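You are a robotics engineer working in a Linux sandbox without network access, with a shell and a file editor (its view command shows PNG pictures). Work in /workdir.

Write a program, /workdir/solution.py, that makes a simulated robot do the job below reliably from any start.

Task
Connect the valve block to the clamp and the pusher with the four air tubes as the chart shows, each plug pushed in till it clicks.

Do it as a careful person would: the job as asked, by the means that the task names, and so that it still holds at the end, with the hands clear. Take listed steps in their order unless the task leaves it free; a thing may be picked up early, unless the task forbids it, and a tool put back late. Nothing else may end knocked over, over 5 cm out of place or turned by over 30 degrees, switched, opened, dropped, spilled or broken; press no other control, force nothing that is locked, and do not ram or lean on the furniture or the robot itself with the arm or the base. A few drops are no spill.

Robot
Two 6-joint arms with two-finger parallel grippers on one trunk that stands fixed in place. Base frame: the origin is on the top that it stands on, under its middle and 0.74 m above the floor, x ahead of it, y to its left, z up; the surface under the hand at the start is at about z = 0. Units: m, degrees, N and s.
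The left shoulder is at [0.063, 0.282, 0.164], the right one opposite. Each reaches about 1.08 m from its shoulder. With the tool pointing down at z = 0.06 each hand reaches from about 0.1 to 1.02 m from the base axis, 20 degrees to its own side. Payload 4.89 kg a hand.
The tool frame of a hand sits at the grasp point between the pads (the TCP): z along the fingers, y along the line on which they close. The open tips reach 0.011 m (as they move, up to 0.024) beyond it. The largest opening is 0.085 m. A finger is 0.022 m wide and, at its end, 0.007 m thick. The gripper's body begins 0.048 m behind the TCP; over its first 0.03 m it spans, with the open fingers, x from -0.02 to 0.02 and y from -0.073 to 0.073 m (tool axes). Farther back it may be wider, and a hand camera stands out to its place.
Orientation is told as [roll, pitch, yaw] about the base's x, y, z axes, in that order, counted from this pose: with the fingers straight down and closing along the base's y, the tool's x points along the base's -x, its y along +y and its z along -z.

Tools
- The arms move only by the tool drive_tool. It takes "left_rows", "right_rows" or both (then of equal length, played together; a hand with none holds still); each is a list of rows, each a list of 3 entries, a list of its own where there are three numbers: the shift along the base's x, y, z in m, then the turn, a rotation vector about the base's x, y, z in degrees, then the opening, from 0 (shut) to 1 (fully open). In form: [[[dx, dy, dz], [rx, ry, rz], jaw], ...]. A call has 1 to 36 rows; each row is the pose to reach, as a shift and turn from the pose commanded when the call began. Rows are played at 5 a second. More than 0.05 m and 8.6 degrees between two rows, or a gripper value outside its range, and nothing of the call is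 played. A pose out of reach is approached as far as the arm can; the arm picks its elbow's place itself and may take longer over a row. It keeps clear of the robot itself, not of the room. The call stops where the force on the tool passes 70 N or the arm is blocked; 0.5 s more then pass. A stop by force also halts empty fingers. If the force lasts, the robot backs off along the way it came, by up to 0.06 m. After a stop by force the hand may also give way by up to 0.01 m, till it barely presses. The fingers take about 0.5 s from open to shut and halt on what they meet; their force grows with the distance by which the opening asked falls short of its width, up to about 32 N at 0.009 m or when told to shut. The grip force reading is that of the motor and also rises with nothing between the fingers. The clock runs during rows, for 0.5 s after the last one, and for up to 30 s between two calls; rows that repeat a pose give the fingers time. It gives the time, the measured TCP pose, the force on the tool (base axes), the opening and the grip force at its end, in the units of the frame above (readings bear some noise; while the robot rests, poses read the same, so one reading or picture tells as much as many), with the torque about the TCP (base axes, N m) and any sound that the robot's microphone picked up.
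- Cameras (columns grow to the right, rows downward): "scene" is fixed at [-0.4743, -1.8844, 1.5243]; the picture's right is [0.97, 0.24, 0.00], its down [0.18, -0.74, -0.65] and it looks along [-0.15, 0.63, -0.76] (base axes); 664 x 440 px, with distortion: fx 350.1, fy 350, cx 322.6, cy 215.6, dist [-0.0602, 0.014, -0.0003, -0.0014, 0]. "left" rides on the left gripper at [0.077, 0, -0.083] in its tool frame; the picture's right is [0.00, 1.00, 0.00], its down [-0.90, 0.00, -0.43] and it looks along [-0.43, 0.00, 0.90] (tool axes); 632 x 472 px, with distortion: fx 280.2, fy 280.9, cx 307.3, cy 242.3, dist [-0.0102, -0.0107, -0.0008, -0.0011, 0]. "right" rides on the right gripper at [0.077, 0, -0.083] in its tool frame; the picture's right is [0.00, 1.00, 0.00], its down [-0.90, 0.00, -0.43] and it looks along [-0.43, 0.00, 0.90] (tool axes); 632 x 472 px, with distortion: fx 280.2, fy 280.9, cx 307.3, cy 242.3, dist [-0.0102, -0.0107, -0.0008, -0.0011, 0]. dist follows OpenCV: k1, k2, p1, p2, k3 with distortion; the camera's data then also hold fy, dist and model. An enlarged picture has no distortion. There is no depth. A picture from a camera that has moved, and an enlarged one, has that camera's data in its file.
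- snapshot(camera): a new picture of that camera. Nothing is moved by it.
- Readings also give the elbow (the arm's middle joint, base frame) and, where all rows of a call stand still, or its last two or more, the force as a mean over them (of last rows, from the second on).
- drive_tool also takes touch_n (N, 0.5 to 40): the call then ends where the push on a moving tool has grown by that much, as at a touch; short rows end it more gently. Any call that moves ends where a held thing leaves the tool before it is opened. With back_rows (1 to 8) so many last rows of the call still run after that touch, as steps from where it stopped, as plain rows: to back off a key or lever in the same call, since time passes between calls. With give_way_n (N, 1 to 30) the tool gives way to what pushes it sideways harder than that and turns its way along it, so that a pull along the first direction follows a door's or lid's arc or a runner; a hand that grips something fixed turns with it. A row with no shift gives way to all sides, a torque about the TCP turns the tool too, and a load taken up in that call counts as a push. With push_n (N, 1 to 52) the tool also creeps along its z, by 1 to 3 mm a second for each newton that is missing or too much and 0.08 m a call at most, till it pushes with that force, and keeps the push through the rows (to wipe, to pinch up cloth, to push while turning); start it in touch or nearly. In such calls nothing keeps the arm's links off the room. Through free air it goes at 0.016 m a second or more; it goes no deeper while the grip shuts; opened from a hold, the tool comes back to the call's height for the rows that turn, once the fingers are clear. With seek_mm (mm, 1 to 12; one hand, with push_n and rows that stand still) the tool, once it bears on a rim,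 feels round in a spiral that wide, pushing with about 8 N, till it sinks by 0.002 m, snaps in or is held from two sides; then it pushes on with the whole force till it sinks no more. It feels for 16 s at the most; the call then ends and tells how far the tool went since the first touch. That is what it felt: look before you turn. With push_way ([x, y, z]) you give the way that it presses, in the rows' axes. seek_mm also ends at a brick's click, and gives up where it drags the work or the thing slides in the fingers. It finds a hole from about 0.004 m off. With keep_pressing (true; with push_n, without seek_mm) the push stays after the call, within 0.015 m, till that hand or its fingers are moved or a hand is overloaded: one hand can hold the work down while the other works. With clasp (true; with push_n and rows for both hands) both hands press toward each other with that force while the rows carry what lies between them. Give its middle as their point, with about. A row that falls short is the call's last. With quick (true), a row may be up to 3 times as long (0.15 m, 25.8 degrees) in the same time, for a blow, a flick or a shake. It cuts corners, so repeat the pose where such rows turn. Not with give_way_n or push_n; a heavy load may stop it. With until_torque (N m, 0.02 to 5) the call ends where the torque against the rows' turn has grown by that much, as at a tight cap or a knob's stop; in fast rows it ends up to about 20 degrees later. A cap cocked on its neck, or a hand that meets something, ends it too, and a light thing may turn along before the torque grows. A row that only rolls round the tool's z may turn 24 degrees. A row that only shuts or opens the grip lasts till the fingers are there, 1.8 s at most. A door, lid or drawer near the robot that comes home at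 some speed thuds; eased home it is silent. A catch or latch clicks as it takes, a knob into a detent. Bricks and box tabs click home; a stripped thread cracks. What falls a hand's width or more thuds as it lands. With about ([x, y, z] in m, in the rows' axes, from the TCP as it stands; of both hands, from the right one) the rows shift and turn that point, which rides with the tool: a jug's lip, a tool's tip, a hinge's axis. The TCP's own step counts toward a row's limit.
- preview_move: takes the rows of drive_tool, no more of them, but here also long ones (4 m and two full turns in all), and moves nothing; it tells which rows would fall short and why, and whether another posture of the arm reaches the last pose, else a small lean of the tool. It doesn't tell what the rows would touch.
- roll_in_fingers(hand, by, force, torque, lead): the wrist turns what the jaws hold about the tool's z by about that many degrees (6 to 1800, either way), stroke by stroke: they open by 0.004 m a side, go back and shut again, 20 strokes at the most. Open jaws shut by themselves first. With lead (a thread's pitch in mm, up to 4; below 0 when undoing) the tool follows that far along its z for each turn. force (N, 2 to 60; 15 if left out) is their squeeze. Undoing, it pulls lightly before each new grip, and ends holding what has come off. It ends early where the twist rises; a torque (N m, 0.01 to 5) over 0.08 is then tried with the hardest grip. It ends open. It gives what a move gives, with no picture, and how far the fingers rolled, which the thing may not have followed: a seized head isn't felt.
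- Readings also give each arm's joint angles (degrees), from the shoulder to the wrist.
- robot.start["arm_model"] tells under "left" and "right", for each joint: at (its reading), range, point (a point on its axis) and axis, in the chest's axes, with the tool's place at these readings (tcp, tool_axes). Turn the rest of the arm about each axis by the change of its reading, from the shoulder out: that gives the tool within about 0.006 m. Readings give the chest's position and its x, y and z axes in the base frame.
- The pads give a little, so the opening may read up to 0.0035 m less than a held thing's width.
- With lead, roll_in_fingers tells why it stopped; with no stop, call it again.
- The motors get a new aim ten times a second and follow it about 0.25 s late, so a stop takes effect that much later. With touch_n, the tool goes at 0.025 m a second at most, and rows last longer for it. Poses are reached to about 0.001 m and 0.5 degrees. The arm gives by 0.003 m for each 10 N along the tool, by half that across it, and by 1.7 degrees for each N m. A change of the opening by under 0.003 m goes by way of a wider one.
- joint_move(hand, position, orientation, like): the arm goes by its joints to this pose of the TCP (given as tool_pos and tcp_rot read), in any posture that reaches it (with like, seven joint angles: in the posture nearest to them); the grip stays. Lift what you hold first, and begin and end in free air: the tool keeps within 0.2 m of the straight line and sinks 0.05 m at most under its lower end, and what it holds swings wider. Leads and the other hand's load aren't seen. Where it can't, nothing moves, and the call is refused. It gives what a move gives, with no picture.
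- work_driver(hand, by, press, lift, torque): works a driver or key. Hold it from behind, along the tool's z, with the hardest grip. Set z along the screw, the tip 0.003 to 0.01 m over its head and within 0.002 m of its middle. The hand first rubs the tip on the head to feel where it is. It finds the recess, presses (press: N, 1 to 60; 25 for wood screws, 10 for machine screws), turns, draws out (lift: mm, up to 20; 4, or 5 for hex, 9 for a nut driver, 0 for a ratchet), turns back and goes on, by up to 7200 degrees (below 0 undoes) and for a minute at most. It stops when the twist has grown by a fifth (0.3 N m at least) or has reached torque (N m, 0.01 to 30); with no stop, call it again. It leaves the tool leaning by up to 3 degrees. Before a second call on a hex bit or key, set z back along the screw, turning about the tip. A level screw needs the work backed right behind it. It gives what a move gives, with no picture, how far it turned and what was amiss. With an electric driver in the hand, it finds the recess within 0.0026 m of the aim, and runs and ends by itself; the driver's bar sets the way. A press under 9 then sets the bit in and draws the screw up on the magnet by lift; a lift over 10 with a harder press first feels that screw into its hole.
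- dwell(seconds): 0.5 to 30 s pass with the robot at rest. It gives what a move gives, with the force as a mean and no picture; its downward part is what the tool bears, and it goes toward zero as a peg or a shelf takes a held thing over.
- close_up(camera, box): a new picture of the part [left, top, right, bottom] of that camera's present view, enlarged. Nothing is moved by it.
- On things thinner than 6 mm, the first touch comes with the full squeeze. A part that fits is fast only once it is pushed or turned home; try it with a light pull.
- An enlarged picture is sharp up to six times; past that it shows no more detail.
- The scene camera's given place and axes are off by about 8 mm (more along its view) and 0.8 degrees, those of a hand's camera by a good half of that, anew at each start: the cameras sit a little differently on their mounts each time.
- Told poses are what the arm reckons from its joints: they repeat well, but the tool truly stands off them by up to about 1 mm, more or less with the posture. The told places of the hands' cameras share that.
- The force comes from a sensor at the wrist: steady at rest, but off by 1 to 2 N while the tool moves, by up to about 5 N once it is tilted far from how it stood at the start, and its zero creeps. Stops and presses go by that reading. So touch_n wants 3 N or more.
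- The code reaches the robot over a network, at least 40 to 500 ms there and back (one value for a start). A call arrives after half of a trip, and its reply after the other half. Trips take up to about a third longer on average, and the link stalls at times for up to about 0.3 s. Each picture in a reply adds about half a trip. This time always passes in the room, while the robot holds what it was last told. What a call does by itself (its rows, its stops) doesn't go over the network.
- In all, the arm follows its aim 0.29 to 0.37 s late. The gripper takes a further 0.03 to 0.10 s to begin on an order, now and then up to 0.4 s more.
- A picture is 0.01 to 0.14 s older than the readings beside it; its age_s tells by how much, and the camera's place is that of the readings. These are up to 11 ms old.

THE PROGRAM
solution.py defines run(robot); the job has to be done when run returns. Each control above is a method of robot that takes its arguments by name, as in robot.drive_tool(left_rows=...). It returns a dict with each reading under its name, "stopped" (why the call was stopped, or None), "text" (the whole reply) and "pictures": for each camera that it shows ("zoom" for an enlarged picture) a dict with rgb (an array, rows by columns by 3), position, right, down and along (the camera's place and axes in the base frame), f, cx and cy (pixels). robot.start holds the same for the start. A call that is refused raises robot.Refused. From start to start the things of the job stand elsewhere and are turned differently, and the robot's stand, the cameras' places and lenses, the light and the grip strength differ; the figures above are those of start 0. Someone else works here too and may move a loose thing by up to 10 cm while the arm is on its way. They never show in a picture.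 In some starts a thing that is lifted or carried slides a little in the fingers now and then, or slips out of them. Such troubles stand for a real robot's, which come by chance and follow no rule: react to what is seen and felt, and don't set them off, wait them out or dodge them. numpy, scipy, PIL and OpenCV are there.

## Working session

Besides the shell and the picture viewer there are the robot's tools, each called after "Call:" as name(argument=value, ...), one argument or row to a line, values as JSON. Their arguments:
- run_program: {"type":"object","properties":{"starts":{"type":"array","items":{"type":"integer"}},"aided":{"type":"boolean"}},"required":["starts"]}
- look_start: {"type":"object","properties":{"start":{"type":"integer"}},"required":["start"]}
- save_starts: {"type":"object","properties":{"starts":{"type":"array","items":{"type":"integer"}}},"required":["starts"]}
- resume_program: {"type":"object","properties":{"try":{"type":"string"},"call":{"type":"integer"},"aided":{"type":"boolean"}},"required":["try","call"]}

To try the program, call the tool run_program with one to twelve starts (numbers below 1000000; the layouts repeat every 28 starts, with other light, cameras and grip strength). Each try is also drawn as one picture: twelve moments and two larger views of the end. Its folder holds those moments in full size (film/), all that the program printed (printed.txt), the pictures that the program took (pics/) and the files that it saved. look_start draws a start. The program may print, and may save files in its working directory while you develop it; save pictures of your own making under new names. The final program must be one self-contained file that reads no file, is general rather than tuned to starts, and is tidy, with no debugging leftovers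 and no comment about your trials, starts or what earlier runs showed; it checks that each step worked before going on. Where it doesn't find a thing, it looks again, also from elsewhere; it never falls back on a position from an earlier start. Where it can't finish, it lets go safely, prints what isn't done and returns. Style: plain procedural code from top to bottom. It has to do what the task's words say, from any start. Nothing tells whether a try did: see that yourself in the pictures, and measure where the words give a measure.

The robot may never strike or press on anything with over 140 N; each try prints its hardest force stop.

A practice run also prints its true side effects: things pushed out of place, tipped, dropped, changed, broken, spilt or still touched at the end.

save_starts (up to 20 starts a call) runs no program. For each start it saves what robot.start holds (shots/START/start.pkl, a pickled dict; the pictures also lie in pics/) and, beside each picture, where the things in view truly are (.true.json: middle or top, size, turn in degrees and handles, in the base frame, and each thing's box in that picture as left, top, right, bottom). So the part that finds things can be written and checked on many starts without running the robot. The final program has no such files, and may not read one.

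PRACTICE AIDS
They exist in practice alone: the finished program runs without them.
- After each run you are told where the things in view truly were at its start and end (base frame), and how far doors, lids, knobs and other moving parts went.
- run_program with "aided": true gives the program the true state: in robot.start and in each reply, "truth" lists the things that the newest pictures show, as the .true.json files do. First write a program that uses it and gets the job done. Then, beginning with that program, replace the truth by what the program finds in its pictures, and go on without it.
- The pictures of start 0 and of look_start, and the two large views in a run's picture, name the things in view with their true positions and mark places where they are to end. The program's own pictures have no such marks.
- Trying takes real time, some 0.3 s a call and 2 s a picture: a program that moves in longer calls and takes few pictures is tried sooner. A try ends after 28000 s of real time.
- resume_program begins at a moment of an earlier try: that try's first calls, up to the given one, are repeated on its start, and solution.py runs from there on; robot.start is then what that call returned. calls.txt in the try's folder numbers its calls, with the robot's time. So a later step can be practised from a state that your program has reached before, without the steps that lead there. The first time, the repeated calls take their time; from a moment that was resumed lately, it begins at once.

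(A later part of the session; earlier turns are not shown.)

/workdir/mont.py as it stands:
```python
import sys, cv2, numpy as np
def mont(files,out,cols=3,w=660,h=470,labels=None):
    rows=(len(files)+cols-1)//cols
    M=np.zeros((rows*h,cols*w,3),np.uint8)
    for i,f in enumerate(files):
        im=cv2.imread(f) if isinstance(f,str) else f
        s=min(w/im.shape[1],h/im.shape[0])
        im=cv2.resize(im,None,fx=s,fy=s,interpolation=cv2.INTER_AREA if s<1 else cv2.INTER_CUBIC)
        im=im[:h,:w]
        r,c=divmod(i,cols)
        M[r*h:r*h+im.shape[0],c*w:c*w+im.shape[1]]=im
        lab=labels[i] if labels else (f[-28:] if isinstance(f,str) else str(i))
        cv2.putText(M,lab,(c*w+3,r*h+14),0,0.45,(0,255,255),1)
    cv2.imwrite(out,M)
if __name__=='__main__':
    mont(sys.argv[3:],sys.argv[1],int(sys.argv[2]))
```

View /workdir/tmp/a.png

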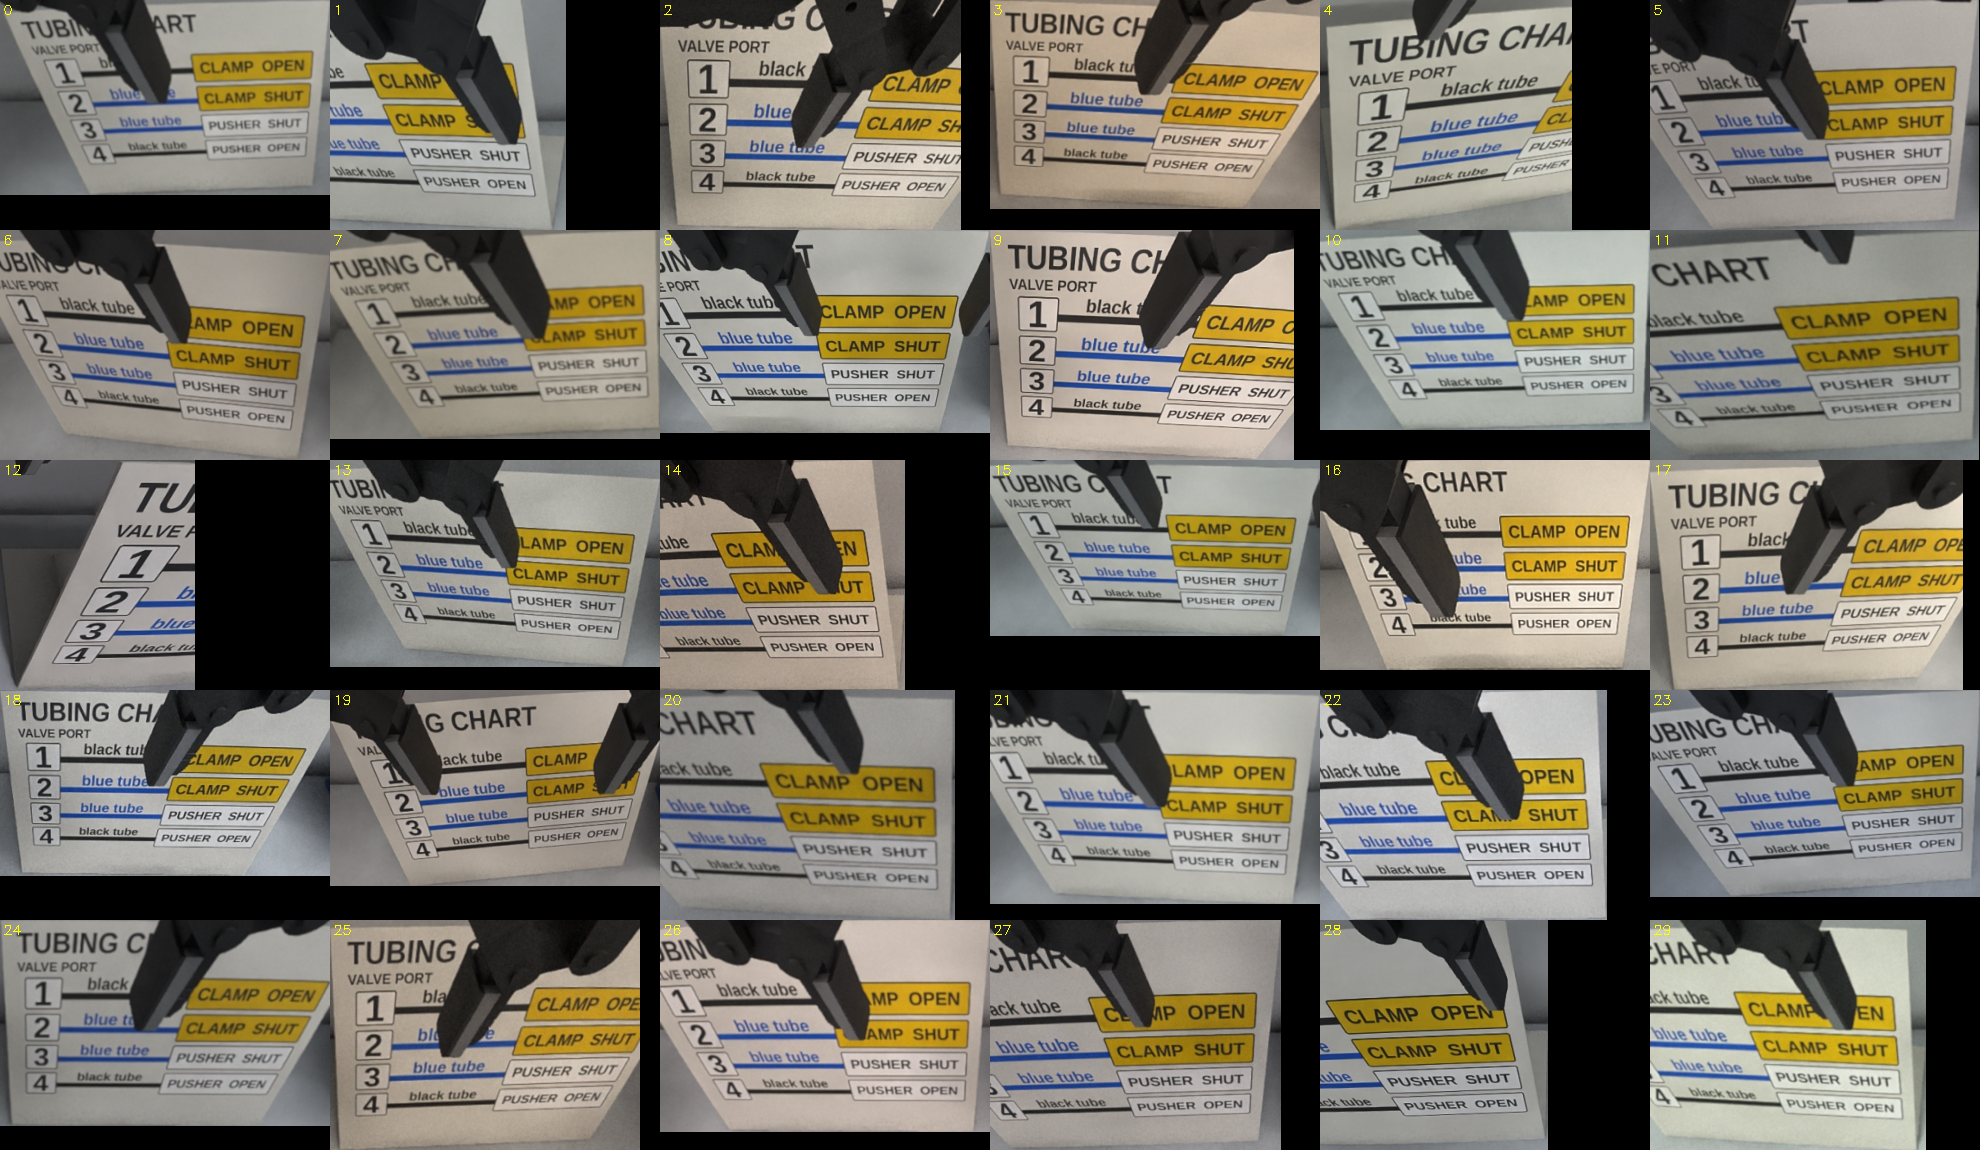

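```bash
cd /workdir; python3 - <<'E'
import json,cv2,numpy as np,pickle
from mont import mont
ims=[];labs=[]
for s in range(28):
    seen={}
    for c in ['left','right','scene']:
        t=json.load(open(f'shots/{s}/pics/000_{c}.true.json'))
        for th in t['things']:
            seen[(th['name'],tuple(th['centre']))]=th
    im=np.full((300,500,3),230,np.uint8)
    P=lambda p:(int(250-p[1]*400),int(300-p[0]*400))
    for th in seen.values():
        col=(255,0,0) if 'blue' in th['name'] else (0,0,0)
        if 'corners' in th:
            cv2.polylines(im,[np.array([P(p) for p in th['corners']])],False,col,1)
        elif 'plug' in th['name']:
            a=np.radians(th['yaw']+90); d=np.array([np.cos(a),np.sin(a),0])*0.0235
            c=np.array(th['centre']); cv2.arrowedLine(im,P(c-d),P(c+d),col,2,tipLength=0.4)
        else:
            cv2.circle(im,P(th['centre']),4,(0,0,255),-1)
    for y in(.42,-.42): cv2.circle(im,P((.06,y)),30,(0,128,0),1)
    d=pickle.load(open(f'shots/{s}/start.pkl','rb'))
    print(s,len(seen),d['left_tool_pos'],d['right_tool_pos'],d['arm_model']['left']['point'][0],d['chest position'],[ (round(p['f']),p['rgb'].shape[:2]) for p in d['pictures'].values()])
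    ims.append(im);labs.append(f'{s}')
mont(ims,'tmp/a.png',4,500,300,labs)
E
```

```text
0 12 [0.5597, 0.2963, 0.3316] [0.4653, -0.0972, 0.3958] [0.06, 0.42, 0.0] [-0.0002, 0.0001, 0.1639] [(350, (440, 664)), (280, (472, 632)), (280, (472, 632))]
1 14 [0.4636, 0.0996, 0.3803] [0.4649, -0.3998, 0.3008] [0.06, 0.42, 0.0] [0.0001, -0.0001, 0.1641] [(307, (440, 664)), (280, (472, 632)), (280, (472, 632))]
2 11 [0.5415, 0.2612, 0.2886] [0.4636, -0.1024, 0.3748] [0.06, 0.42, 0.0] [-0.0002, -0.0001, 0.1641] [(430, (440, 664)), (280, (472, 632)), (280, (472, 632))]
3 11 [0.5019, 0.2505, 0.3793] [0.4573, -0.1279, 0.3805] [0.06, 0.42, 0.0] [-0.0, -0.0, 0.1642] [(349, (440, 664)), (280, (472, 632)), (280, (472, 632))]
4 8 [0.6289, 0.3857, 0.3229] [0.5256, -0.1962, 0.3861] [0.06, 0.42, 0.0] [-0.0, 0.0002, 0.1639] [(341, (440, 664)), (280, (472, 632)), (280, (472, 632))]
5 12 [0.4849, 0.2817, 0.315] [0.5349, -0.1704, 0.3099] [0.06, 0.42, 0.0] [-0.0, 0.0002, 0.1641] [(341, (440, 664)), (280, (472, 632)), (280, (472, 632))]
6 13 [0.5307, 0.3488, 0.3881] [0.534, -0.1723, 0.3305] [0.06, 0.42, 0.0] [0.0001, -0.0001, 0.1638] [(354, (440, 664)), (280, (472, 632)), (280, (472, 632))]
7 12 [0.5593, 0.4811, 0.3589] [0.4738, -0.0354, 0.3949] [0.06, 0.42, 0.0] [0.0, 0.0001, 0.1639] [(434, (440, 664)), (280, (472, 632)), (280, (472, 632))]
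8 14 [0.5158, 0.2211, 0.3432] [0.5438, -0.1371, 0.2916] [0.06, 0.42, 0.0] [0.0001, -0.0001, 0.164] [(314, (440, 664)), (280, (472, 632)), (280, (472, 632))]
9 13 [0.548, 0.2479, 0.3257] [0.5487, -0.1176, 0.3348] [0.06, 0.42, 0.0] [0.0, -0.0, 0.1641] [(301, (440, 664)), (280, (472, 632)), (280, (472, 632))]
10 12 [0.5341, 0.1731, 0.325] [0.5217, -0.3226, 0.3863] [0.06, 0.42, 0.0] [-0.0, 0.0001, 0.1639] [(396, (440, 664)), (280, (472, 632)), (280, (472, 632))]
11 13 [0.5571, 0.23, 0.3955] [0.5394, -0.29, 0.3444] [0.06, 0.42, 0.0] [-0.0, -0.0002, 0.1641] [(359, (440, 664)), (280, (472, 632)), (280, (472, 632))]
12 3 [0.6666, 0.4316, 0.2902] [0.6232, -0.2317, 0.3159] [0.06, 0.42, 0.0] [0.0001, 0.0002, 0.1639] [(408, (440, 664)), (280, (472, 632)), (280, (472, 632))]
13 11 [0.5247, 0.2982, 0.292] [0.535, -0.1712, 0.3309] [0.06, 0.42, 0.0] [0.0, -0.0001, 0.1639] [(414, (440, 664)), (280, (472, 632)), (280, (472, 632))]
14 4 [0.6317, 0.424, 0.3034] [0.5444, -0.1359, 0.3152] [0.06, 0.42, 0.0] [-0.0001, -0.0, 0.1641] [(415, (440, 664)), (280, (472, 632)), (280, (472, 632))]
15 7 [0.563, 0.3159, 0.364] [0.5439, -0.1391, 0.355] [0.06, 0.42, 0.0] [-0.0002, 0.0, 0.164] [(343, (440, 664)), (280, (472, 632)), (280, (472, 632))]
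16 13 [0.6452, 0.4392, 0.2943] [0.387, -0.0316, 0.3828] [0.06, 0.42, 0.0] [0.0001, 0.0, 0.1641] [(350, (440, 664)), (280, (472, 632)), (280, (472, 632))]
17 11 [0.5056, 0.2428, 0.3281] [0.5222, -0.2047, 0.3889] [0.06, 0.42, 0.0] [0.0, 0.0002, 0.1639] [(483, (440, 664)), (280, (472, 632)), (280, (472, 632))]
18 14 [0.511, 0.2315, 0.3682] [0.5906, -0.2181, 0.2869] [0.06, 0.42, 0.0] [0.0001, 0.0, 0.1639] [(324, (440, 664)), (280, (472, 632)), (280, (472, 632))]
19 12 [0.6023, 0.4467, 0.3741] [0.4751, -0.0041, 0.3399] [0.06, 0.42, 0.0] [-0.0003, -0.0002, 0.1641] [(353, (440, 664)), (280, (472, 632)), (280, (472, 632))]
20 14 [0.5386, 0.269, 0.386] [0.5782, -0.2263, 0.328] [0.06, 0.42, 0.0] [0.0001, 0.0001, 0.1639] [(301, (440, 664)), (280, (472, 632)), (280, (472, 632))]
21 14 [0.5161, 0.2197, 0.3866] [0.5231, -0.2022, 0.3329] [0.06, 0.42, 0.0] [-0.0001, 0.0003, 0.1639] [(306, (440, 664)), (280, (472, 632)), (280, (472, 632))]
22 6 [0.5318, 0.178, 0.3571] [0.5347, -0.2847, 0.3238] [0.06, 0.42, 0.0] [0.0, 0.0001, 0.164] [(401, (440, 664)), (280, (472, 632)), (280, (472, 632))]
23 11 [0.4973, 0.2598, 0.3961] [0.5422, -0.1432, 0.357] [0.06, 0.42, 0.0] [0.0001, 0.0003, 0.164] [(346, (440, 664)), (280, (472, 632)), (280, (472, 632))]
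24 14 [0.5017, 0.2514, 0.3764] [0.524, -0.2001, 0.3558] [0.06, 0.42, 0.0] [-0.0003, -0.0, 0.1641] [(311, (440, 664)), (280, (472, 632)), (280, (472, 632))]
25 12 [0.5078, 0.2384, 0.3423] [0.4577, -0.1267, 0.3839] [0.06, 0.42, 0.0] [0.0001, 0.0, 0.1638] [(430, (440, 664)), (280, (472, 632)), (280, (472, 632))]
26 14 [0.4901, 0.2715, 0.308] [0.532, -0.1776, 0.333] [0.06, 0.42, 0.0] [0.0001, 0.0002, 0.1639] [(321, (440, 664)), (280, (472, 632)), (280, (472, 632))]
27 6 [0.51, 0.2339, 0.3076] [0.595, -0.2691, 0.2907] [0.06, 0.42, 0.0] [-0.0, 0.0001, 0.1639] [(328, (440, 664)), (280, (472, 632)), (280, (472, 632))]
```

View /workdir/tmp/a.png

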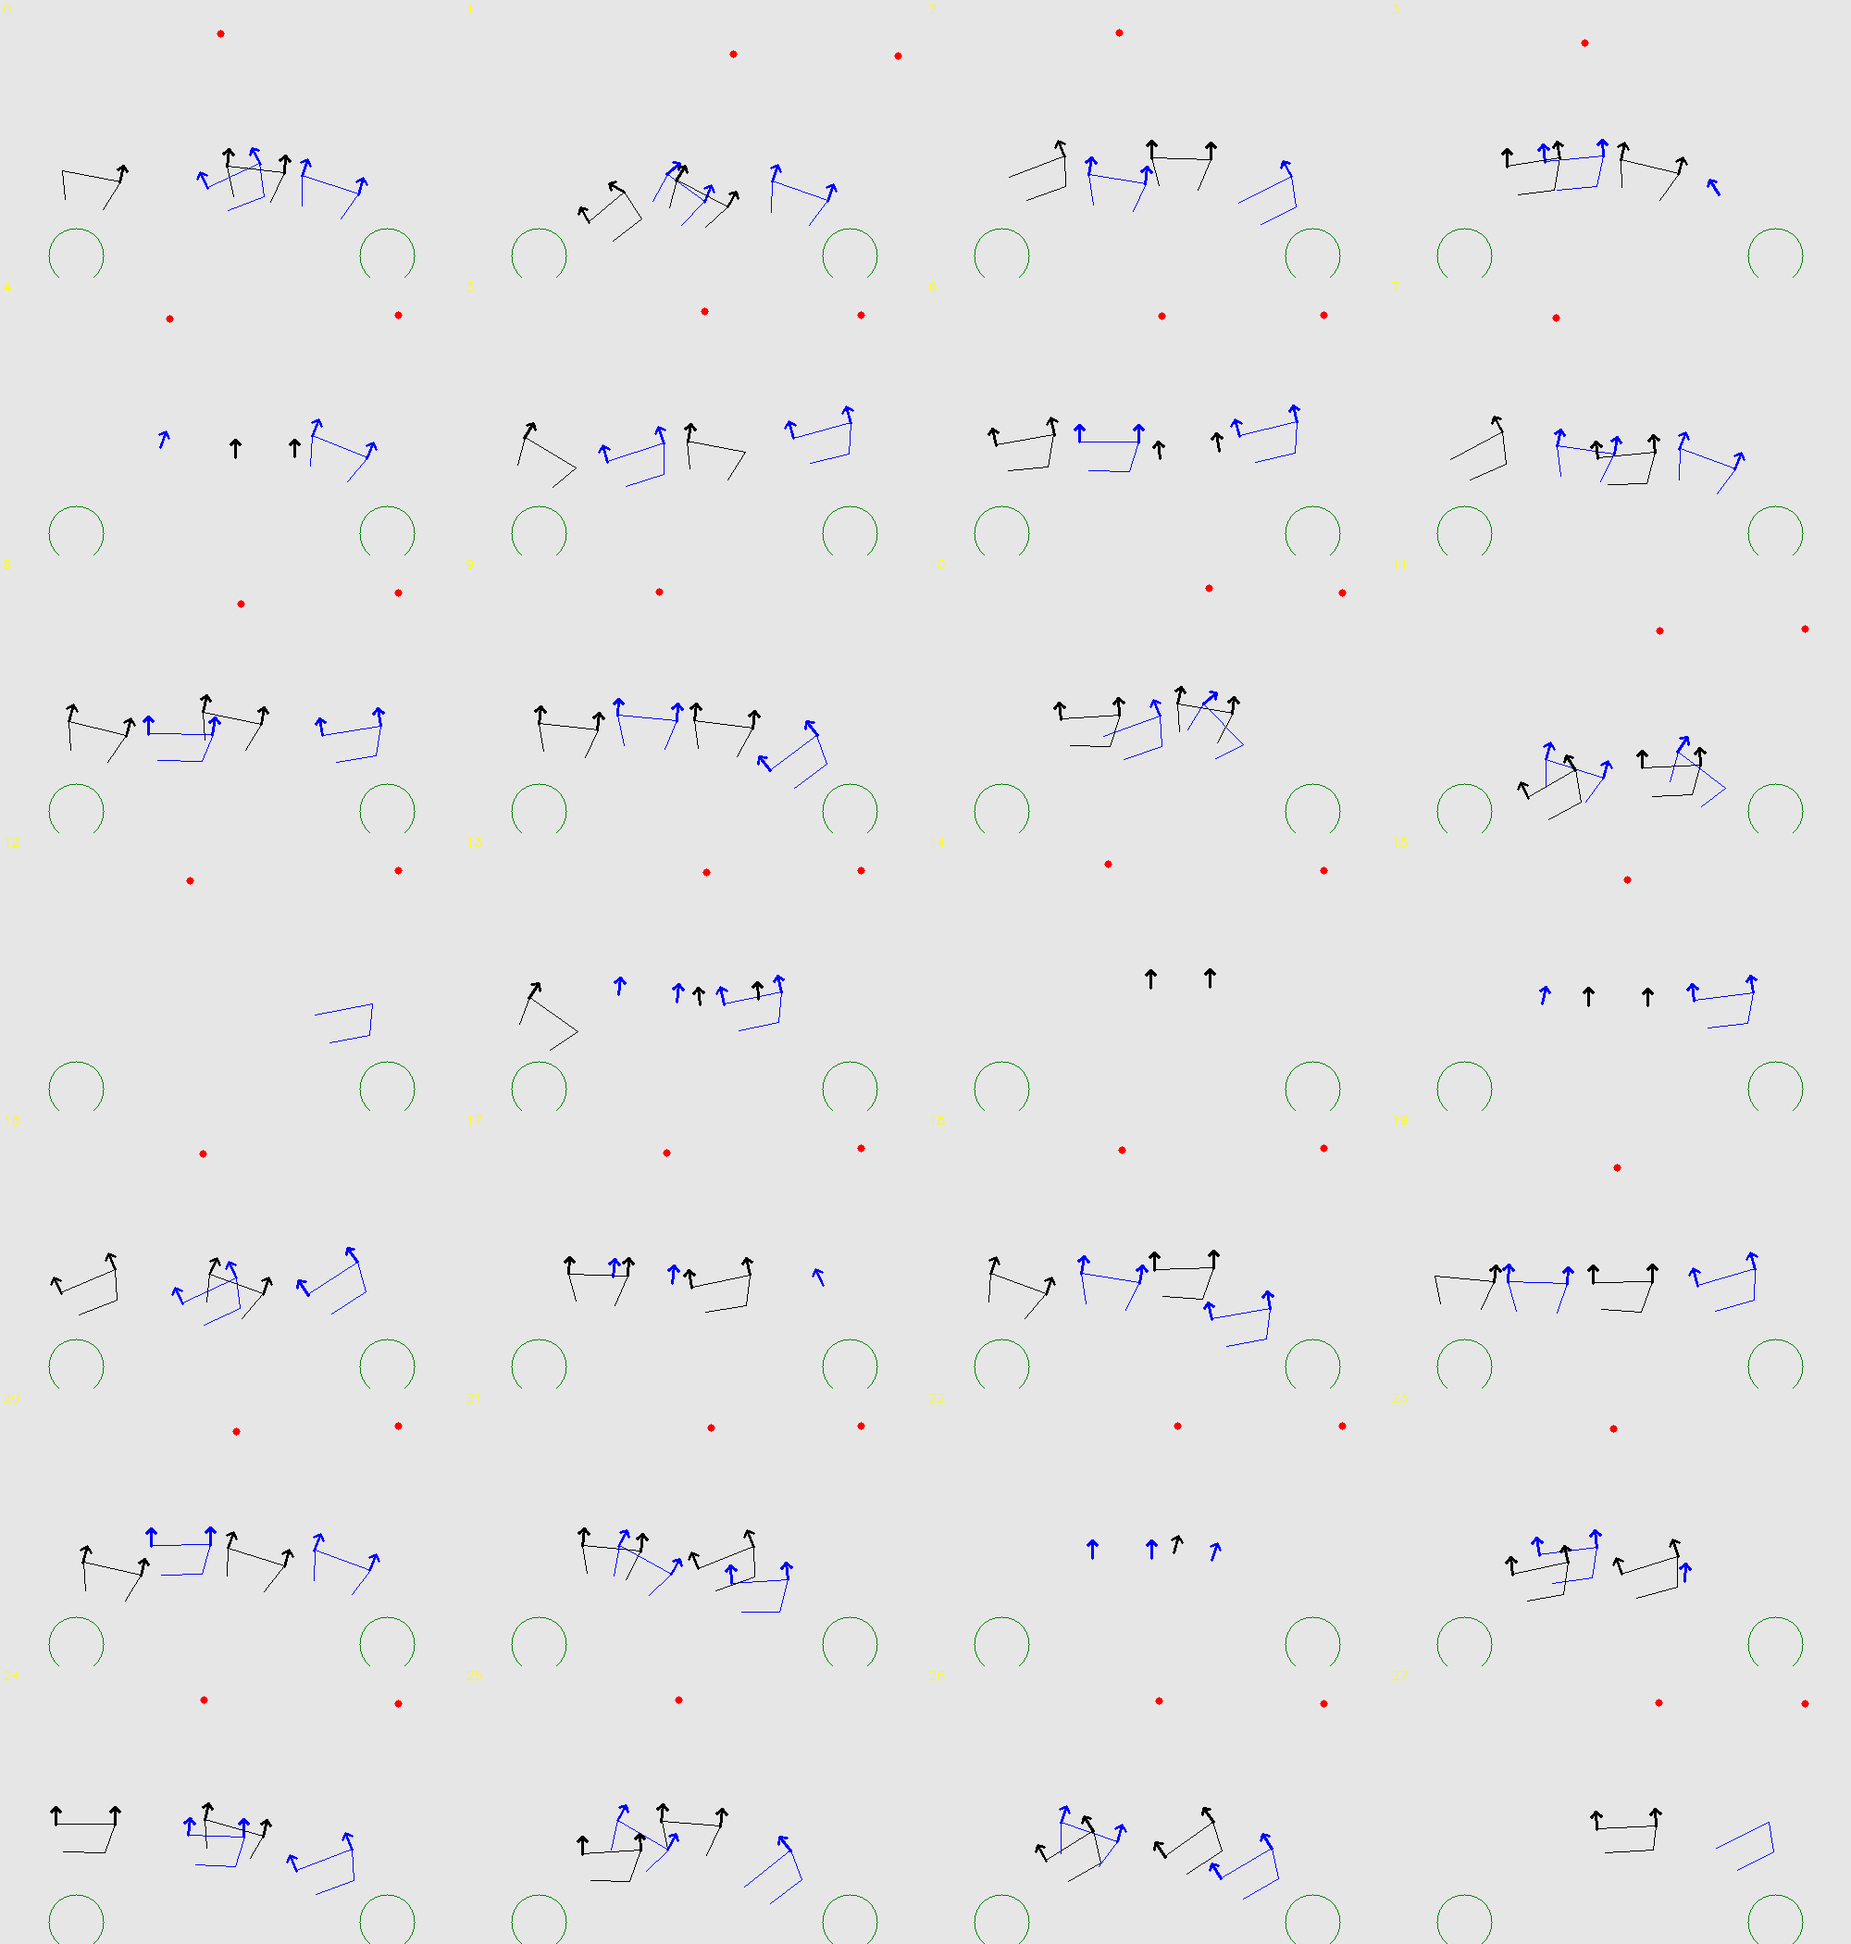

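```bash
cd /workdir; cat > lib0.py <<'E'
import numpy as np, cv2, pickle, time
from scipy.spatial.transform import Rotation as Rot
R0=np.diag([-1.,1,-1])
def rpy(r,p,y): return Rot.from_euler('xyz',[r,p,y],degrees=True).as_matrix()
class S: pass
def pose(rep,h): return np.array(rep[h+'_tool_pos']), rpy(*rep[h+'_tcp_rot'])
def rows_to(rep,h,p,R,jaw,step=0.045,ang=8,n=None,hold=0):
    p0,Rr=pose(rep,h)
    d=np.array(p)-p0; w=Rot.from_matrix(R@Rr.T).as_rotvec(degrees=True)
    if n is None: n=int(max(1,np.ceil(np.linalg.norm(d)/step),np.ceil(np.linalg.norm(w)/ang)))
    rows=[[list(d*(i/n)),list(w*(i/n)),jaw] for i in range(1,n+1)]
    return rows+[rows[-1]]*hold
def go(robot,rep,h,p,R,jaw,step=0.045,hold=0,**k):
    r=robot.drive_tool(**{h+'_rows':rows_to(rep,h,p,R,jaw,step,hold=hold)},**k)
    print(h,np.round(p,4),'->',r[h+'_tool_pos'],r[h+'_tcp_rot'],r['stopped'],r[h+'_contact_force'],r[h+'_finger_gap'],r['time_s'],list(r.get('pictures',{})))
    return r
E
cat lib0.py > solution.py; cat >> solution.py <<'E'
def run(robot):
    r=robot.start
    out={}
    r=go(robot,r,'left',[0.4,0.35,0.35],rpy(0,0,0),1)
    print(r['text']); print(r.keys())
    r=go(robot,r,'right',[0.33,-0.05,0.30],rpy(0,20,0),1)
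    r=go(robot,r,'right',[0.33,-0.15,0.15],rpy(0,-20,0),1)
    out['a']=r
    r=go(robot,r,'right',[0.33,-0.1,0.08],rpy(0,-30,0),1)
    out['b']=r
    z=robot.close_up(camera='right',box=[150,120,470,360]); print(z['text']); out['z']=z
    r=go(robot,r,'right',[0.35,0.05,0.08],rpy(0,-30,0),1)
    z=robot.close_up(camera='right',box=[150,120,470,360])
    r=go(robot,r,'right',[0.35,0.05,0.08],rpy(0,0,0),1)
    r=go(robot,r,'right',[0.33,-0.067,0.06],rpy(0,0,0),1)
    z=robot.close_up(camera='right',box=[230,150,390,270])
    r=go(robot,r,'right',[0.35,-0.3,0.2],rpy(0,0,0),1)
    r=go(robot,r,'left',[0.35,0.25,0.08],rpy(0,-30,0),1)
    z=robot.close_up(camera='left',box=[150,120,470,360])
    pickle.dump(out,open('out.pkl','wb'))
E
```

```text
(no output)
```

Call:
run_program(
  starts=[0],
  aided=true,
)

```text
start 0: the program ran to its end; ended at 18 s after 13 calls; force stops 0; side effects: none; picture: runs/004_start0/film.png
truly, at the start (base frame, m): blue air tube middle [0.222, -0.033, 0.006]; blue tube plug middle [0.328, -0.067, 0.007], turned -62.0 degrees; blue tube plug middle [0.263, 0.073, 0.007], turned -66.0 degrees; blue air tube middle [0.194, -0.249, 0.003]; blue tube plug middle [0.247, -0.35, 0.007], turned -108.0 degrees; blue tube plug middle [0.296, -0.198, 0.007], turned -108.0 degrees; black air tube middle [0.214, 0.389, 0.003]; black tube plug middle [0.279, 0.296, 0.007], turned -101.0 degrees; black air tube middle [0.233, -0.06, 0.003]; black tube plug middle [0.305, -0.145, 0.007], turned -93.0 degrees; black tube plug middle [0.322, 0.009, 0.007], turned -97.0 degrees; tubing chart middle [0.66, 0.028, 0.133], turned -87.0 degrees
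truly, at the end (base frame, m): blue air tube middle [0.222, -0.033, 0.006]; blue tube plug middle [0.328, -0.067, 0.007], turned -62.0 degrees; blue air tube middle [0.194, -0.249, 0.003]; blue tube plug middle [0.247, -0.35, 0.007], turned -108.0 degrees; blue tube plug middle [0.296, -0.198, 0.007], turned -108.0 degrees; black air tube middle [0.233, -0.06, 0.003]; black tube plug middle [0.305, -0.145, 0.007], turned -93.0 degrees; black tube plug middle [0.322, 0.009, 0.007], turned -97.0 degrees; tubing chart middle [0.66, 0.028, 0.133], turned -87.0 degrees; parts bin middle [0.65, -0.45, 0.063], turned -93.0 degrees
left [0.4  0.35 0.35] -> [0.3998, 0.3498, 0.3494] [-0.2, -0.3, 0.1] None [0.1, -0.5, 0.3] 0.0851 1.6 []
time_s: 1.6
left_tool_pos: [0.3998, 0.3498, 0.3494]
left_tcp_rot: [-0.2, -0.3, 0.1]
left_contact_force: [0.1, -0.5, 0.3]
left_torque: [0.08, 0.03, -0.04]
left_finger_gap: 0.0851
left_finger_force: 0.0
left_joint angles: [-11.2, -23.8, 0.0, 108.2, 84.7, 89.7, -11.1]
left_elbow: [-0.107, 0.3801, 0.5529]
right_tool_pos: [0.4652, -0.0971, 0.3957]
right_tcp_rot: [0.0, 0.0, -0.1]
right_contact_force: [0.3, 0.1, 0.5]
right_torque: [0.0, 0.05, 0.01]
right_finger_gap: 0.0851
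right_finger_force: 0.0
right_joint angles: [23.6, 1.5, 0.0, 81.3, 82.9, 90.0, 23.6]
right_elbow: [0.0683, -0.4092, 0.5892]
left joints allow a turn about the tool's z of: [160.0, -180.0]
chest position: [-0.0002, 0.0001, 0.1639]
chest axes: [[1.0, 0.0001, 0.0], [-0.0001, 1.0, 0.0], [0.0, 0.0, 1.0]]
dict_keys(['stopped', 'text', 'time_s', 'left_tool_pos', 'left_tcp_rot', 'left_contact_force', 'left_torque', 'left_finger_gap', 'left_finger_force', 'left_joint angles', 'left_elbow', 'right_tool_pos', 'right_tcp_rot', 'right_contact_force', 'right_torque', 'right_finger_gap', 'right_finger_force', 'right_joint angles', 'right_elbow', "left joints allow a turn about the tool's z of", 'chest position', 'chest axes', 'truth', 'pictures'])
right [ 0.33 -0.05  0.3 ] -> [0.3299, -0.0503, 0.3001] [-0.2, 19.9, -0.1] None [0.1, -0.1, -0.2] 0.0851 3.3 []
right [ 0.33 -0.15  0.15] -> [0.3304, -0.1498, 0.1504] [0.3, -19.6, 0.1] None [0.2, 0.4, 0.9] 0.0851 5.2 []
right [ 0.33 -0.1   0.08] -> [0.3299, -0.0998, 0.0801] [-0.3, -30.2, 0.1] None [0.1, 0.3, 1.2] 0.0851 6.5 []
1.95 times; it has an f, cx and cy of its own
right [0.35 0.05 0.08] -> [0.3496, 0.0496, 0.0791] [-0.4, -30.1, 0.1] None [0.2, -0.2, 1.3] 0.0851 8.5 []
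right [0.35 0.05 0.08] -> [0.3499, 0.0499, 0.0802] [0.3, 0.1, 0.0] None [-0.3, 0.2, 0.4] 0.0851 10.6 []
right [ 0.33  -0.067  0.06 ] -> [0.3305, -0.0668, 0.0603] [0.3, 0.0, 0.0] None [0.1, 0.3, -0.1] 0.0851 12.2 []
right [ 0.35 -0.3   0.2 ] -> [0.3494, -0.2998, 0.1995] [0.3, -0.1, 0.0] None [0.3, 0.4, 0.3] 0.0851 15.0 []
left [0.35 0.25 0.08] -> [0.3525, 0.2564, 0.096] [0.4, -28.3, 0.0] None [-1.1, -1.1, -1.0] 0.0851 17.3 []
```

```bash
cd /workdir; ls -R runs/004_start0; cat runs/004_start0/calls.txt; python3 mont.py tmp/a.png 2 runs/004_start0/pics/*.png
```

```text
runs/004_start0:
calls.txt
film
film.png
out.pkl
pics
printed.txt
solution.py

runs/004_start0/film:
00_0s.png
01_0s.png
02_5s.png
03_5s.png
04_5s.png
05_11s.png
06_11s.png
07_17s.png
08_17s.png
09_17s.png
10_18s.png
11_18s.png

runs/004_start0/pics:
000_left.json
000_left.png
000_right.json
000_right.png
000_scene.json
000_scene.png
006_zoom.json
006_zoom.png
008_zoom.json
008_zoom.png
012_zoom.json
012_zoom.png
016_zoom.json
016_zoom.png
1 1.6 s drive_tool
2 3.3 s drive_tool
3 5.2 s drive_tool
4 6.5 s drive_tool
5 6.8 s close_up
6 8.5 s drive_tool
7 8.8 s close_up
8 10.6 s drive_tool
9 12.2 s drive_tool
10 12.6 s close_up
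11 15.0 s drive_tool
12 17.3 s drive_tool
13 17.6 s close_up
```

View /workdir/runs/004_start0/film.png

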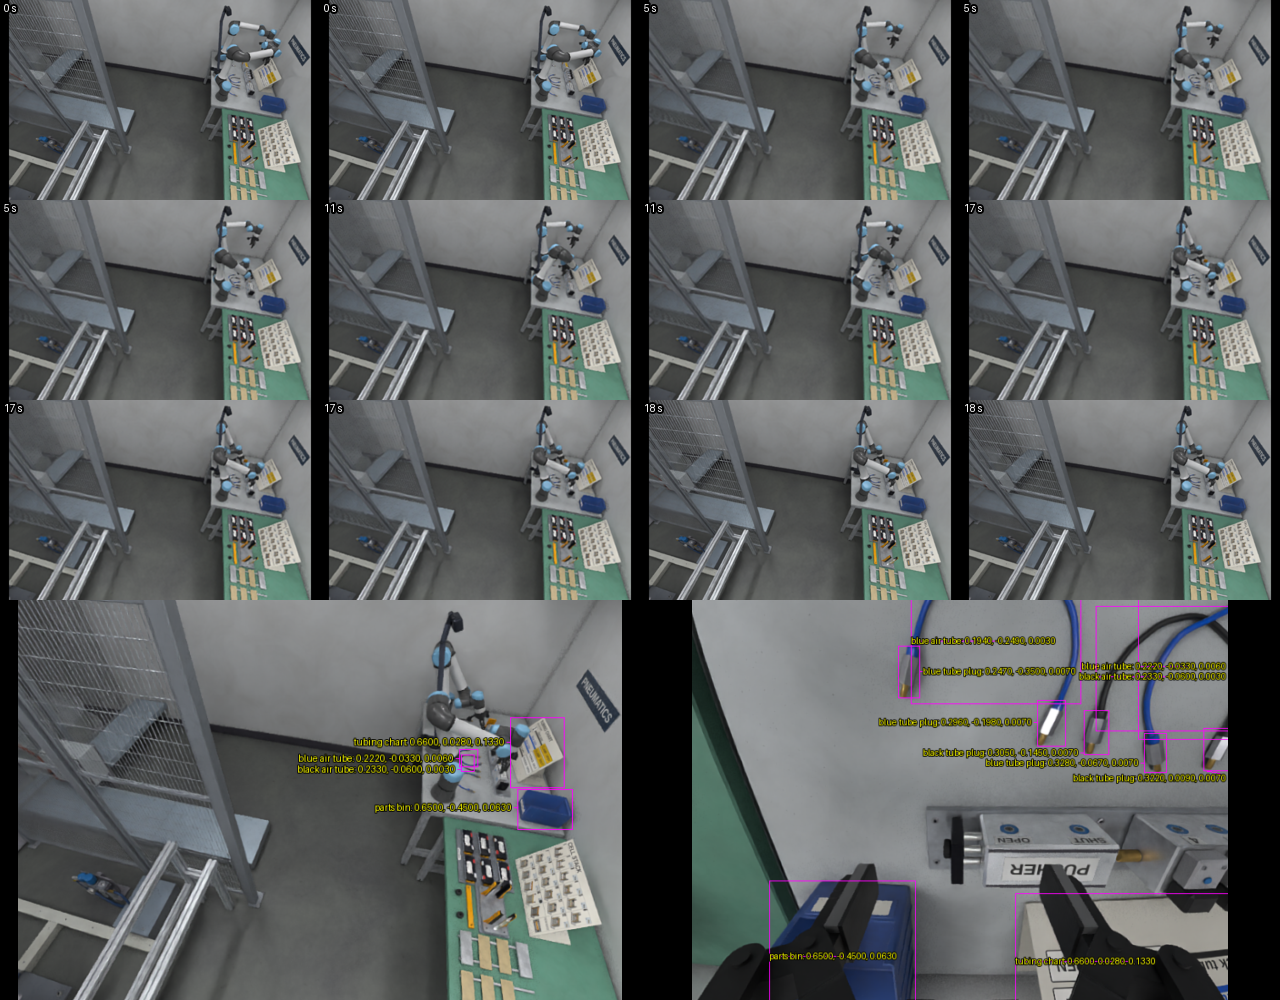

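View /workdir/tmp/a.png

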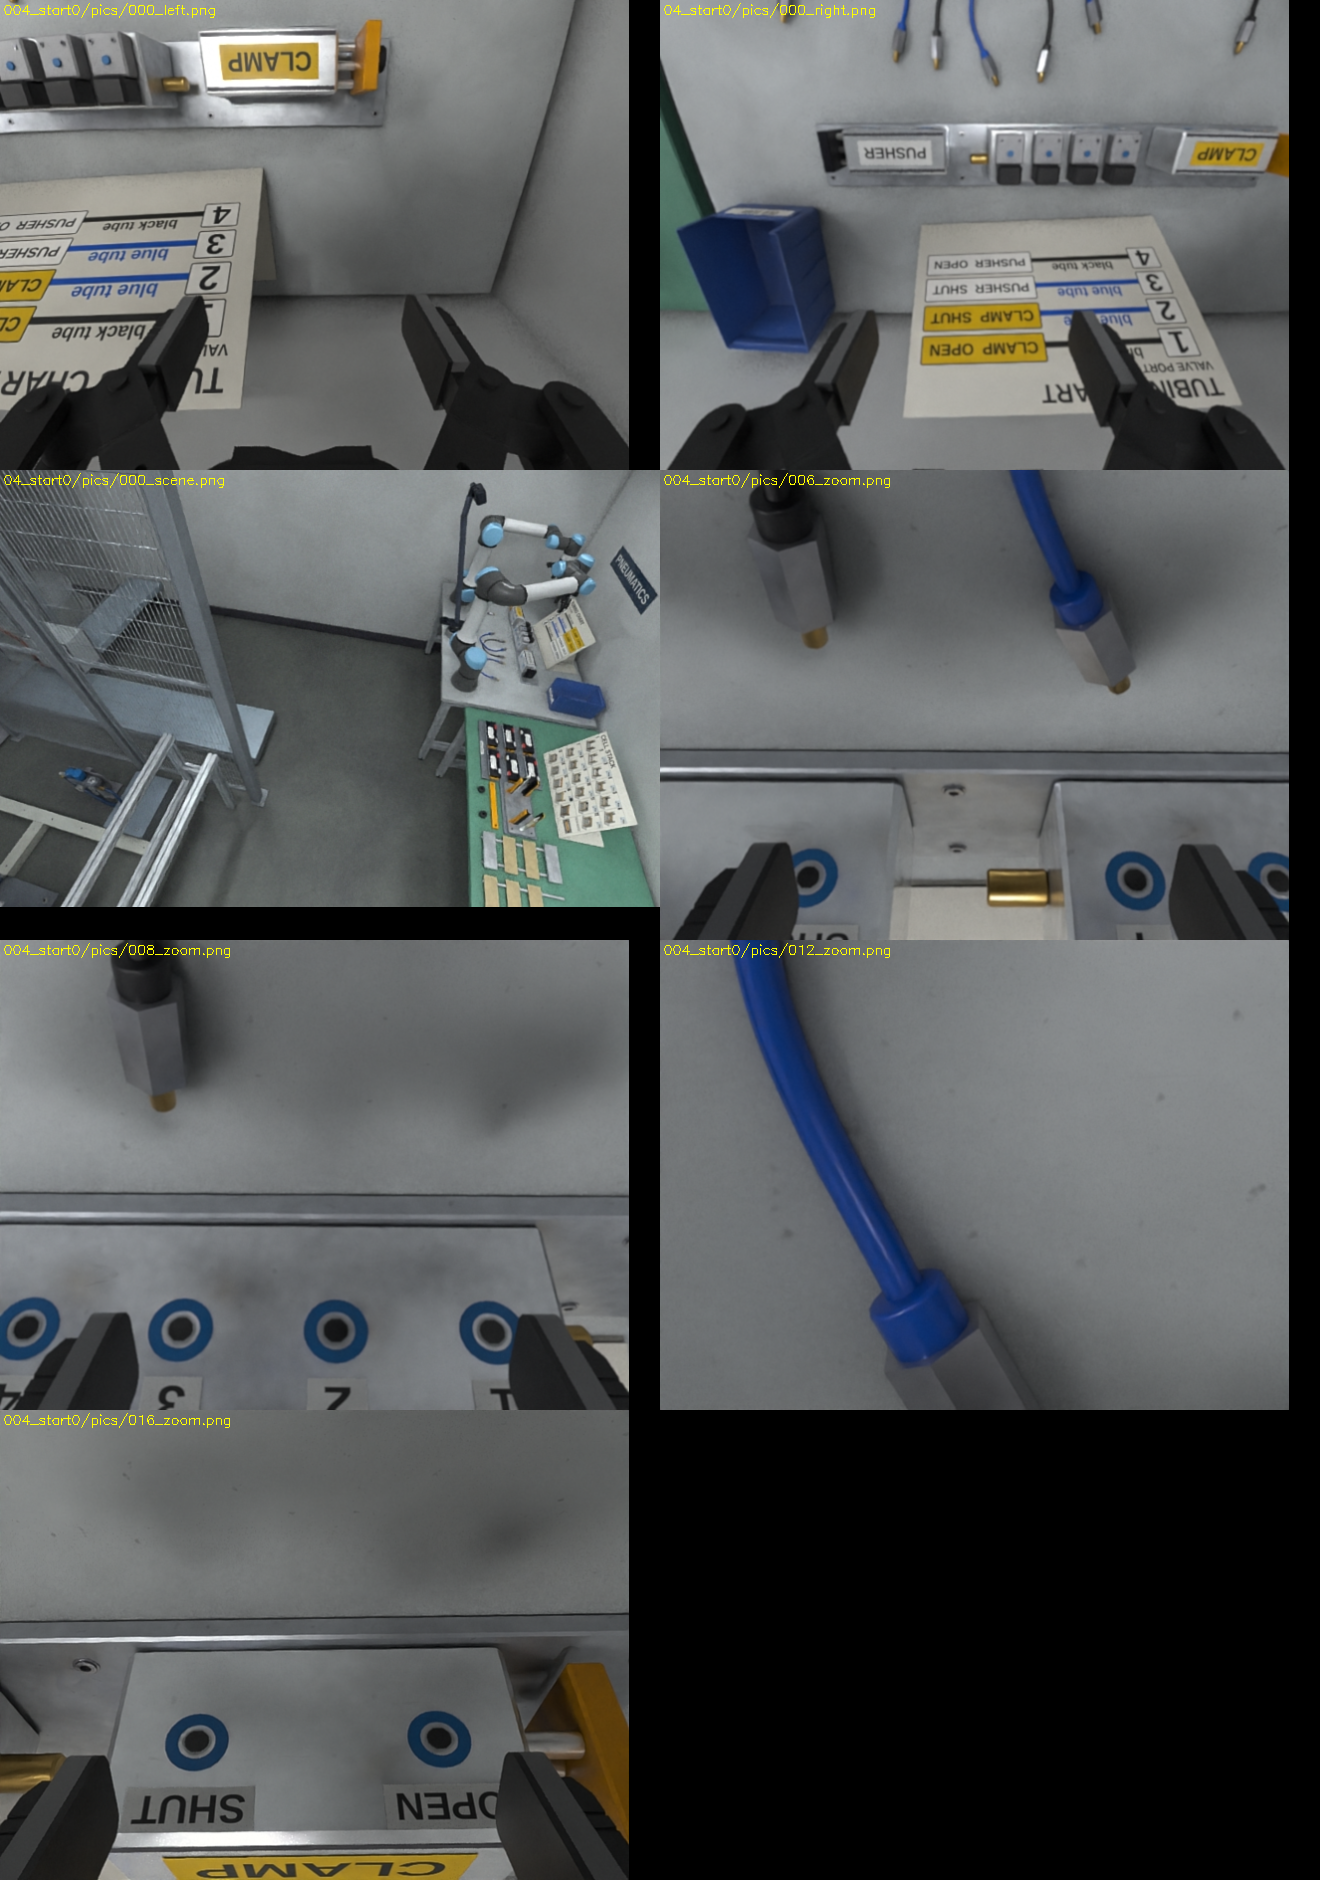

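```bash
cd /workdir; cat lib0.py > solution.py; cat >> solution.py <<'E'
def run(robot):
    r=robot.start
    out=[]
    def snap(h,box=None):
        z=robot.snapshot(camera=h) if box is None else robot.close_up(camera=h,box=box)
        if not out: print(z['text'],z.keys())
        out.append((h,r,z))
    r=go(robot,r,'left',[0.45,0.45,0.35],rpy(0,0,0),1)
    for p,a in [([0.30,-0.05,0.30],(0,20,0)),([0.30,0.0,0.22],(0,0,0)),([0.30,0.0,0.15],(0,-20,0)),([0.33,-0.15,0.12],(0,-15,0)),([0.33,0.15,0.12],(0,-15,0)),
                ([0.36,0.1,0.09],(0,-15,-30)),([0.36,-0.1,0.09],(0,-15,30)),([0.36,0.0,0.09],(0,-15,60)),([0.36,0.0,0.09],(0,0,0)),([0.36,0.0,0.09],(0,-15,-60)),([0.36,-0.05,0.09],(0,-15,-80))]:
        r=go(robot,r,'right',p,rpy(*a),1,hold=1); snap('right')
    r=go(robot,r,'right',[0.305,-0.145,0.05],rpy(0,20,-3),1,hold=1); snap('right'); snap('right',[240,170,380,275])
    r=go(robot,r,'right',[0.305,-0.145,0.05],rpy(0,0,-80),1,hold=1); snap('right'); snap('right',[240,170,380,275])
    r=go(robot,r,'right',[0.305,-0.145,0.15],rpy(0,0,0),0,hold=3); snap('right')
    pickle.dump(out,open('out.pkl','wb'))
E
```

```text
(no output)
```

Call:
run_program(
  starts=[0],
  aided=true,
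)

```text
start 0: the program ran to its end; ended at 41 s after 31 calls; force stops 0; side effects: none; picture: runs/005_start0/film.png
truly, at the start (base frame, m): blue air tube middle [0.222, -0.033, 0.006]; blue tube plug middle [0.328, -0.067, 0.007], turned -62.0 degrees; blue tube plug middle [0.263, 0.073, 0.007], turned -66.0 degrees; blue air tube middle [0.194, -0.249, 0.003]; blue tube plug middle [0.247, -0.35, 0.007], turned -108.0 degrees; blue tube plug middle [0.296, -0.198, 0.007], turned -108.0 degrees; black air tube middle [0.214, 0.389, 0.003]; black tube plug middle [0.279, 0.296, 0.007], turned -101.0 degrees; black air tube middle [0.233, -0.06, 0.003]; black tube plug middle [0.305, -0.145, 0.007], turned -93.0 degrees; black tube plug middle [0.322, 0.009, 0.007], turned -97.0 degrees; tubing chart middle [0.66, 0.028, 0.133], turned -87.0 degrees
truly, at the end (base frame, m): blue air tube middle [0.222, -0.033, 0.006]; blue tube plug middle [0.328, -0.067, 0.007], turned -62.0 degrees; blue tube plug middle [0.263, 0.073, 0.007], turned -66.0 degrees; blue air tube middle [0.194, -0.249, 0.003]; blue tube plug middle [0.247, -0.35, 0.007], turned -108.0 degrees; blue tube plug middle [0.296, -0.198, 0.007], turned -108.0 degrees; black air tube middle [0.233, -0.06, 0.003]; black tube plug middle [0.305, -0.145, 0.007], turned -93.0 degrees; black tube plug middle [0.322, 0.009, 0.007], turned -97.0 degrees; tubing chart middle [0.66, 0.028, 0.133], turned -87.0 degrees
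left [0.45 0.45 0.35] -> [0.4499, 0.4497, 0.3495] [-0.3, -0.2, 0.1] None [0.1, -0.3, 0.2] 0.0851 1.8 []
right [ 0.3  -0.05  0.3 ] -> [0.2996, -0.0502, 0.3004] [0.0, 20.1, 0.0] None [0.0, 0.3, -0.1] 0.0851 3.9 []
taken dict_keys(['stopped', 'text', 'taken', 'truth', 'pictures'])
right [0.3  0.   0.22] -> [0.3004, 0.0005, 0.2197] [0.0, -0.1, 0.1] None [-0.5, 0.0, 0.2] 0.0851 6.0 []
right [0.3  0.   0.15] -> [0.3002, -0.0004, 0.15] [0.1, -20.1, 0.0] None [0.4, 0.6, 0.7] 0.0851 8.1 []
right [ 0.33 -0.15  0.12] -> [0.3297, -0.1502, 0.1202] [-0.1, -15.0, -0.3] None [-0.3, 0.0, 0.4] 0.0851 10.3 []
right [0.33 0.15 0.12] -> [0.3298, 0.1501, 0.1194] [-0.1, -14.8, 0.1] None [0.4, 0.1, 0.7] 0.0851 13.2 []
right [0.36 0.1  0.09] -> [0.36, 0.1003, 0.0907] [0.2, -15.3, -29.9] None [0.0, 0.5, 0.6] 0.0851 15.3 []
right [ 0.36 -0.1   0.09] -> [0.3603, -0.1002, 0.0894] [0.0, -14.9, 30.1] None [0.3, -0.1, 0.4] 0.0851 18.4 []
right [0.36 0.   0.09] -> [0.36, -0.0005, 0.0907] [-0.1, -15.0, 59.8] None [-0.9, -1.1, 1.9] 0.0851 20.6 []
right [0.36 0.   0.09] -> [0.3602, 0.0006, 0.0889] [0.2, 0.2, 0.0] None [-0.3, 0.1, 0.1] 0.0851 23.7 []
right [0.36 0.   0.09] -> [0.3585, 0.0015, 0.0911] [0.0, -15.0, -59.6] None [-4.5, 6.2, -0.2] 0.0851 26.7 []
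right [ 0.36 -0.05  0.09] -> [0.3571, -0.0343, 0.0913] [-0.5, -14.2, -74.5] None [-10.8, 60.4, -4.3] 0.0864 28.7 []
right [ 0.305 -0.145  0.05 ] -> [0.309, -0.1625, 0.0488] [-3.2, 19.0, -8.9] None [-0.1, 0.5, -0.3] 0.0851 32.2 []
right [ 0.305 -0.145  0.05 ] -> [0.3054, -0.1445, 0.049] [0.1, 0.1, -80.2] None [-0.3, -0.1, 0.1] 0.0851 35.9 []
right [ 0.305 -0.145  0.15 ] -> [0.3044, -0.1449, 0.1505] [0.2, -0.4, 0.1] None [0.0, 0.4, 0.2] 0.0 40.3 []
```

```bash
cd /workdir; ls runs/005_start0/pics/*.png | tail -n +4 > tmp/l; python3 mont.py tmp/a.png 3 $(head -9 tmp/l); python3 mont.py tmp/b.png 3 $(tail -n +10 tmp/l)
```

```text
(no output)
```

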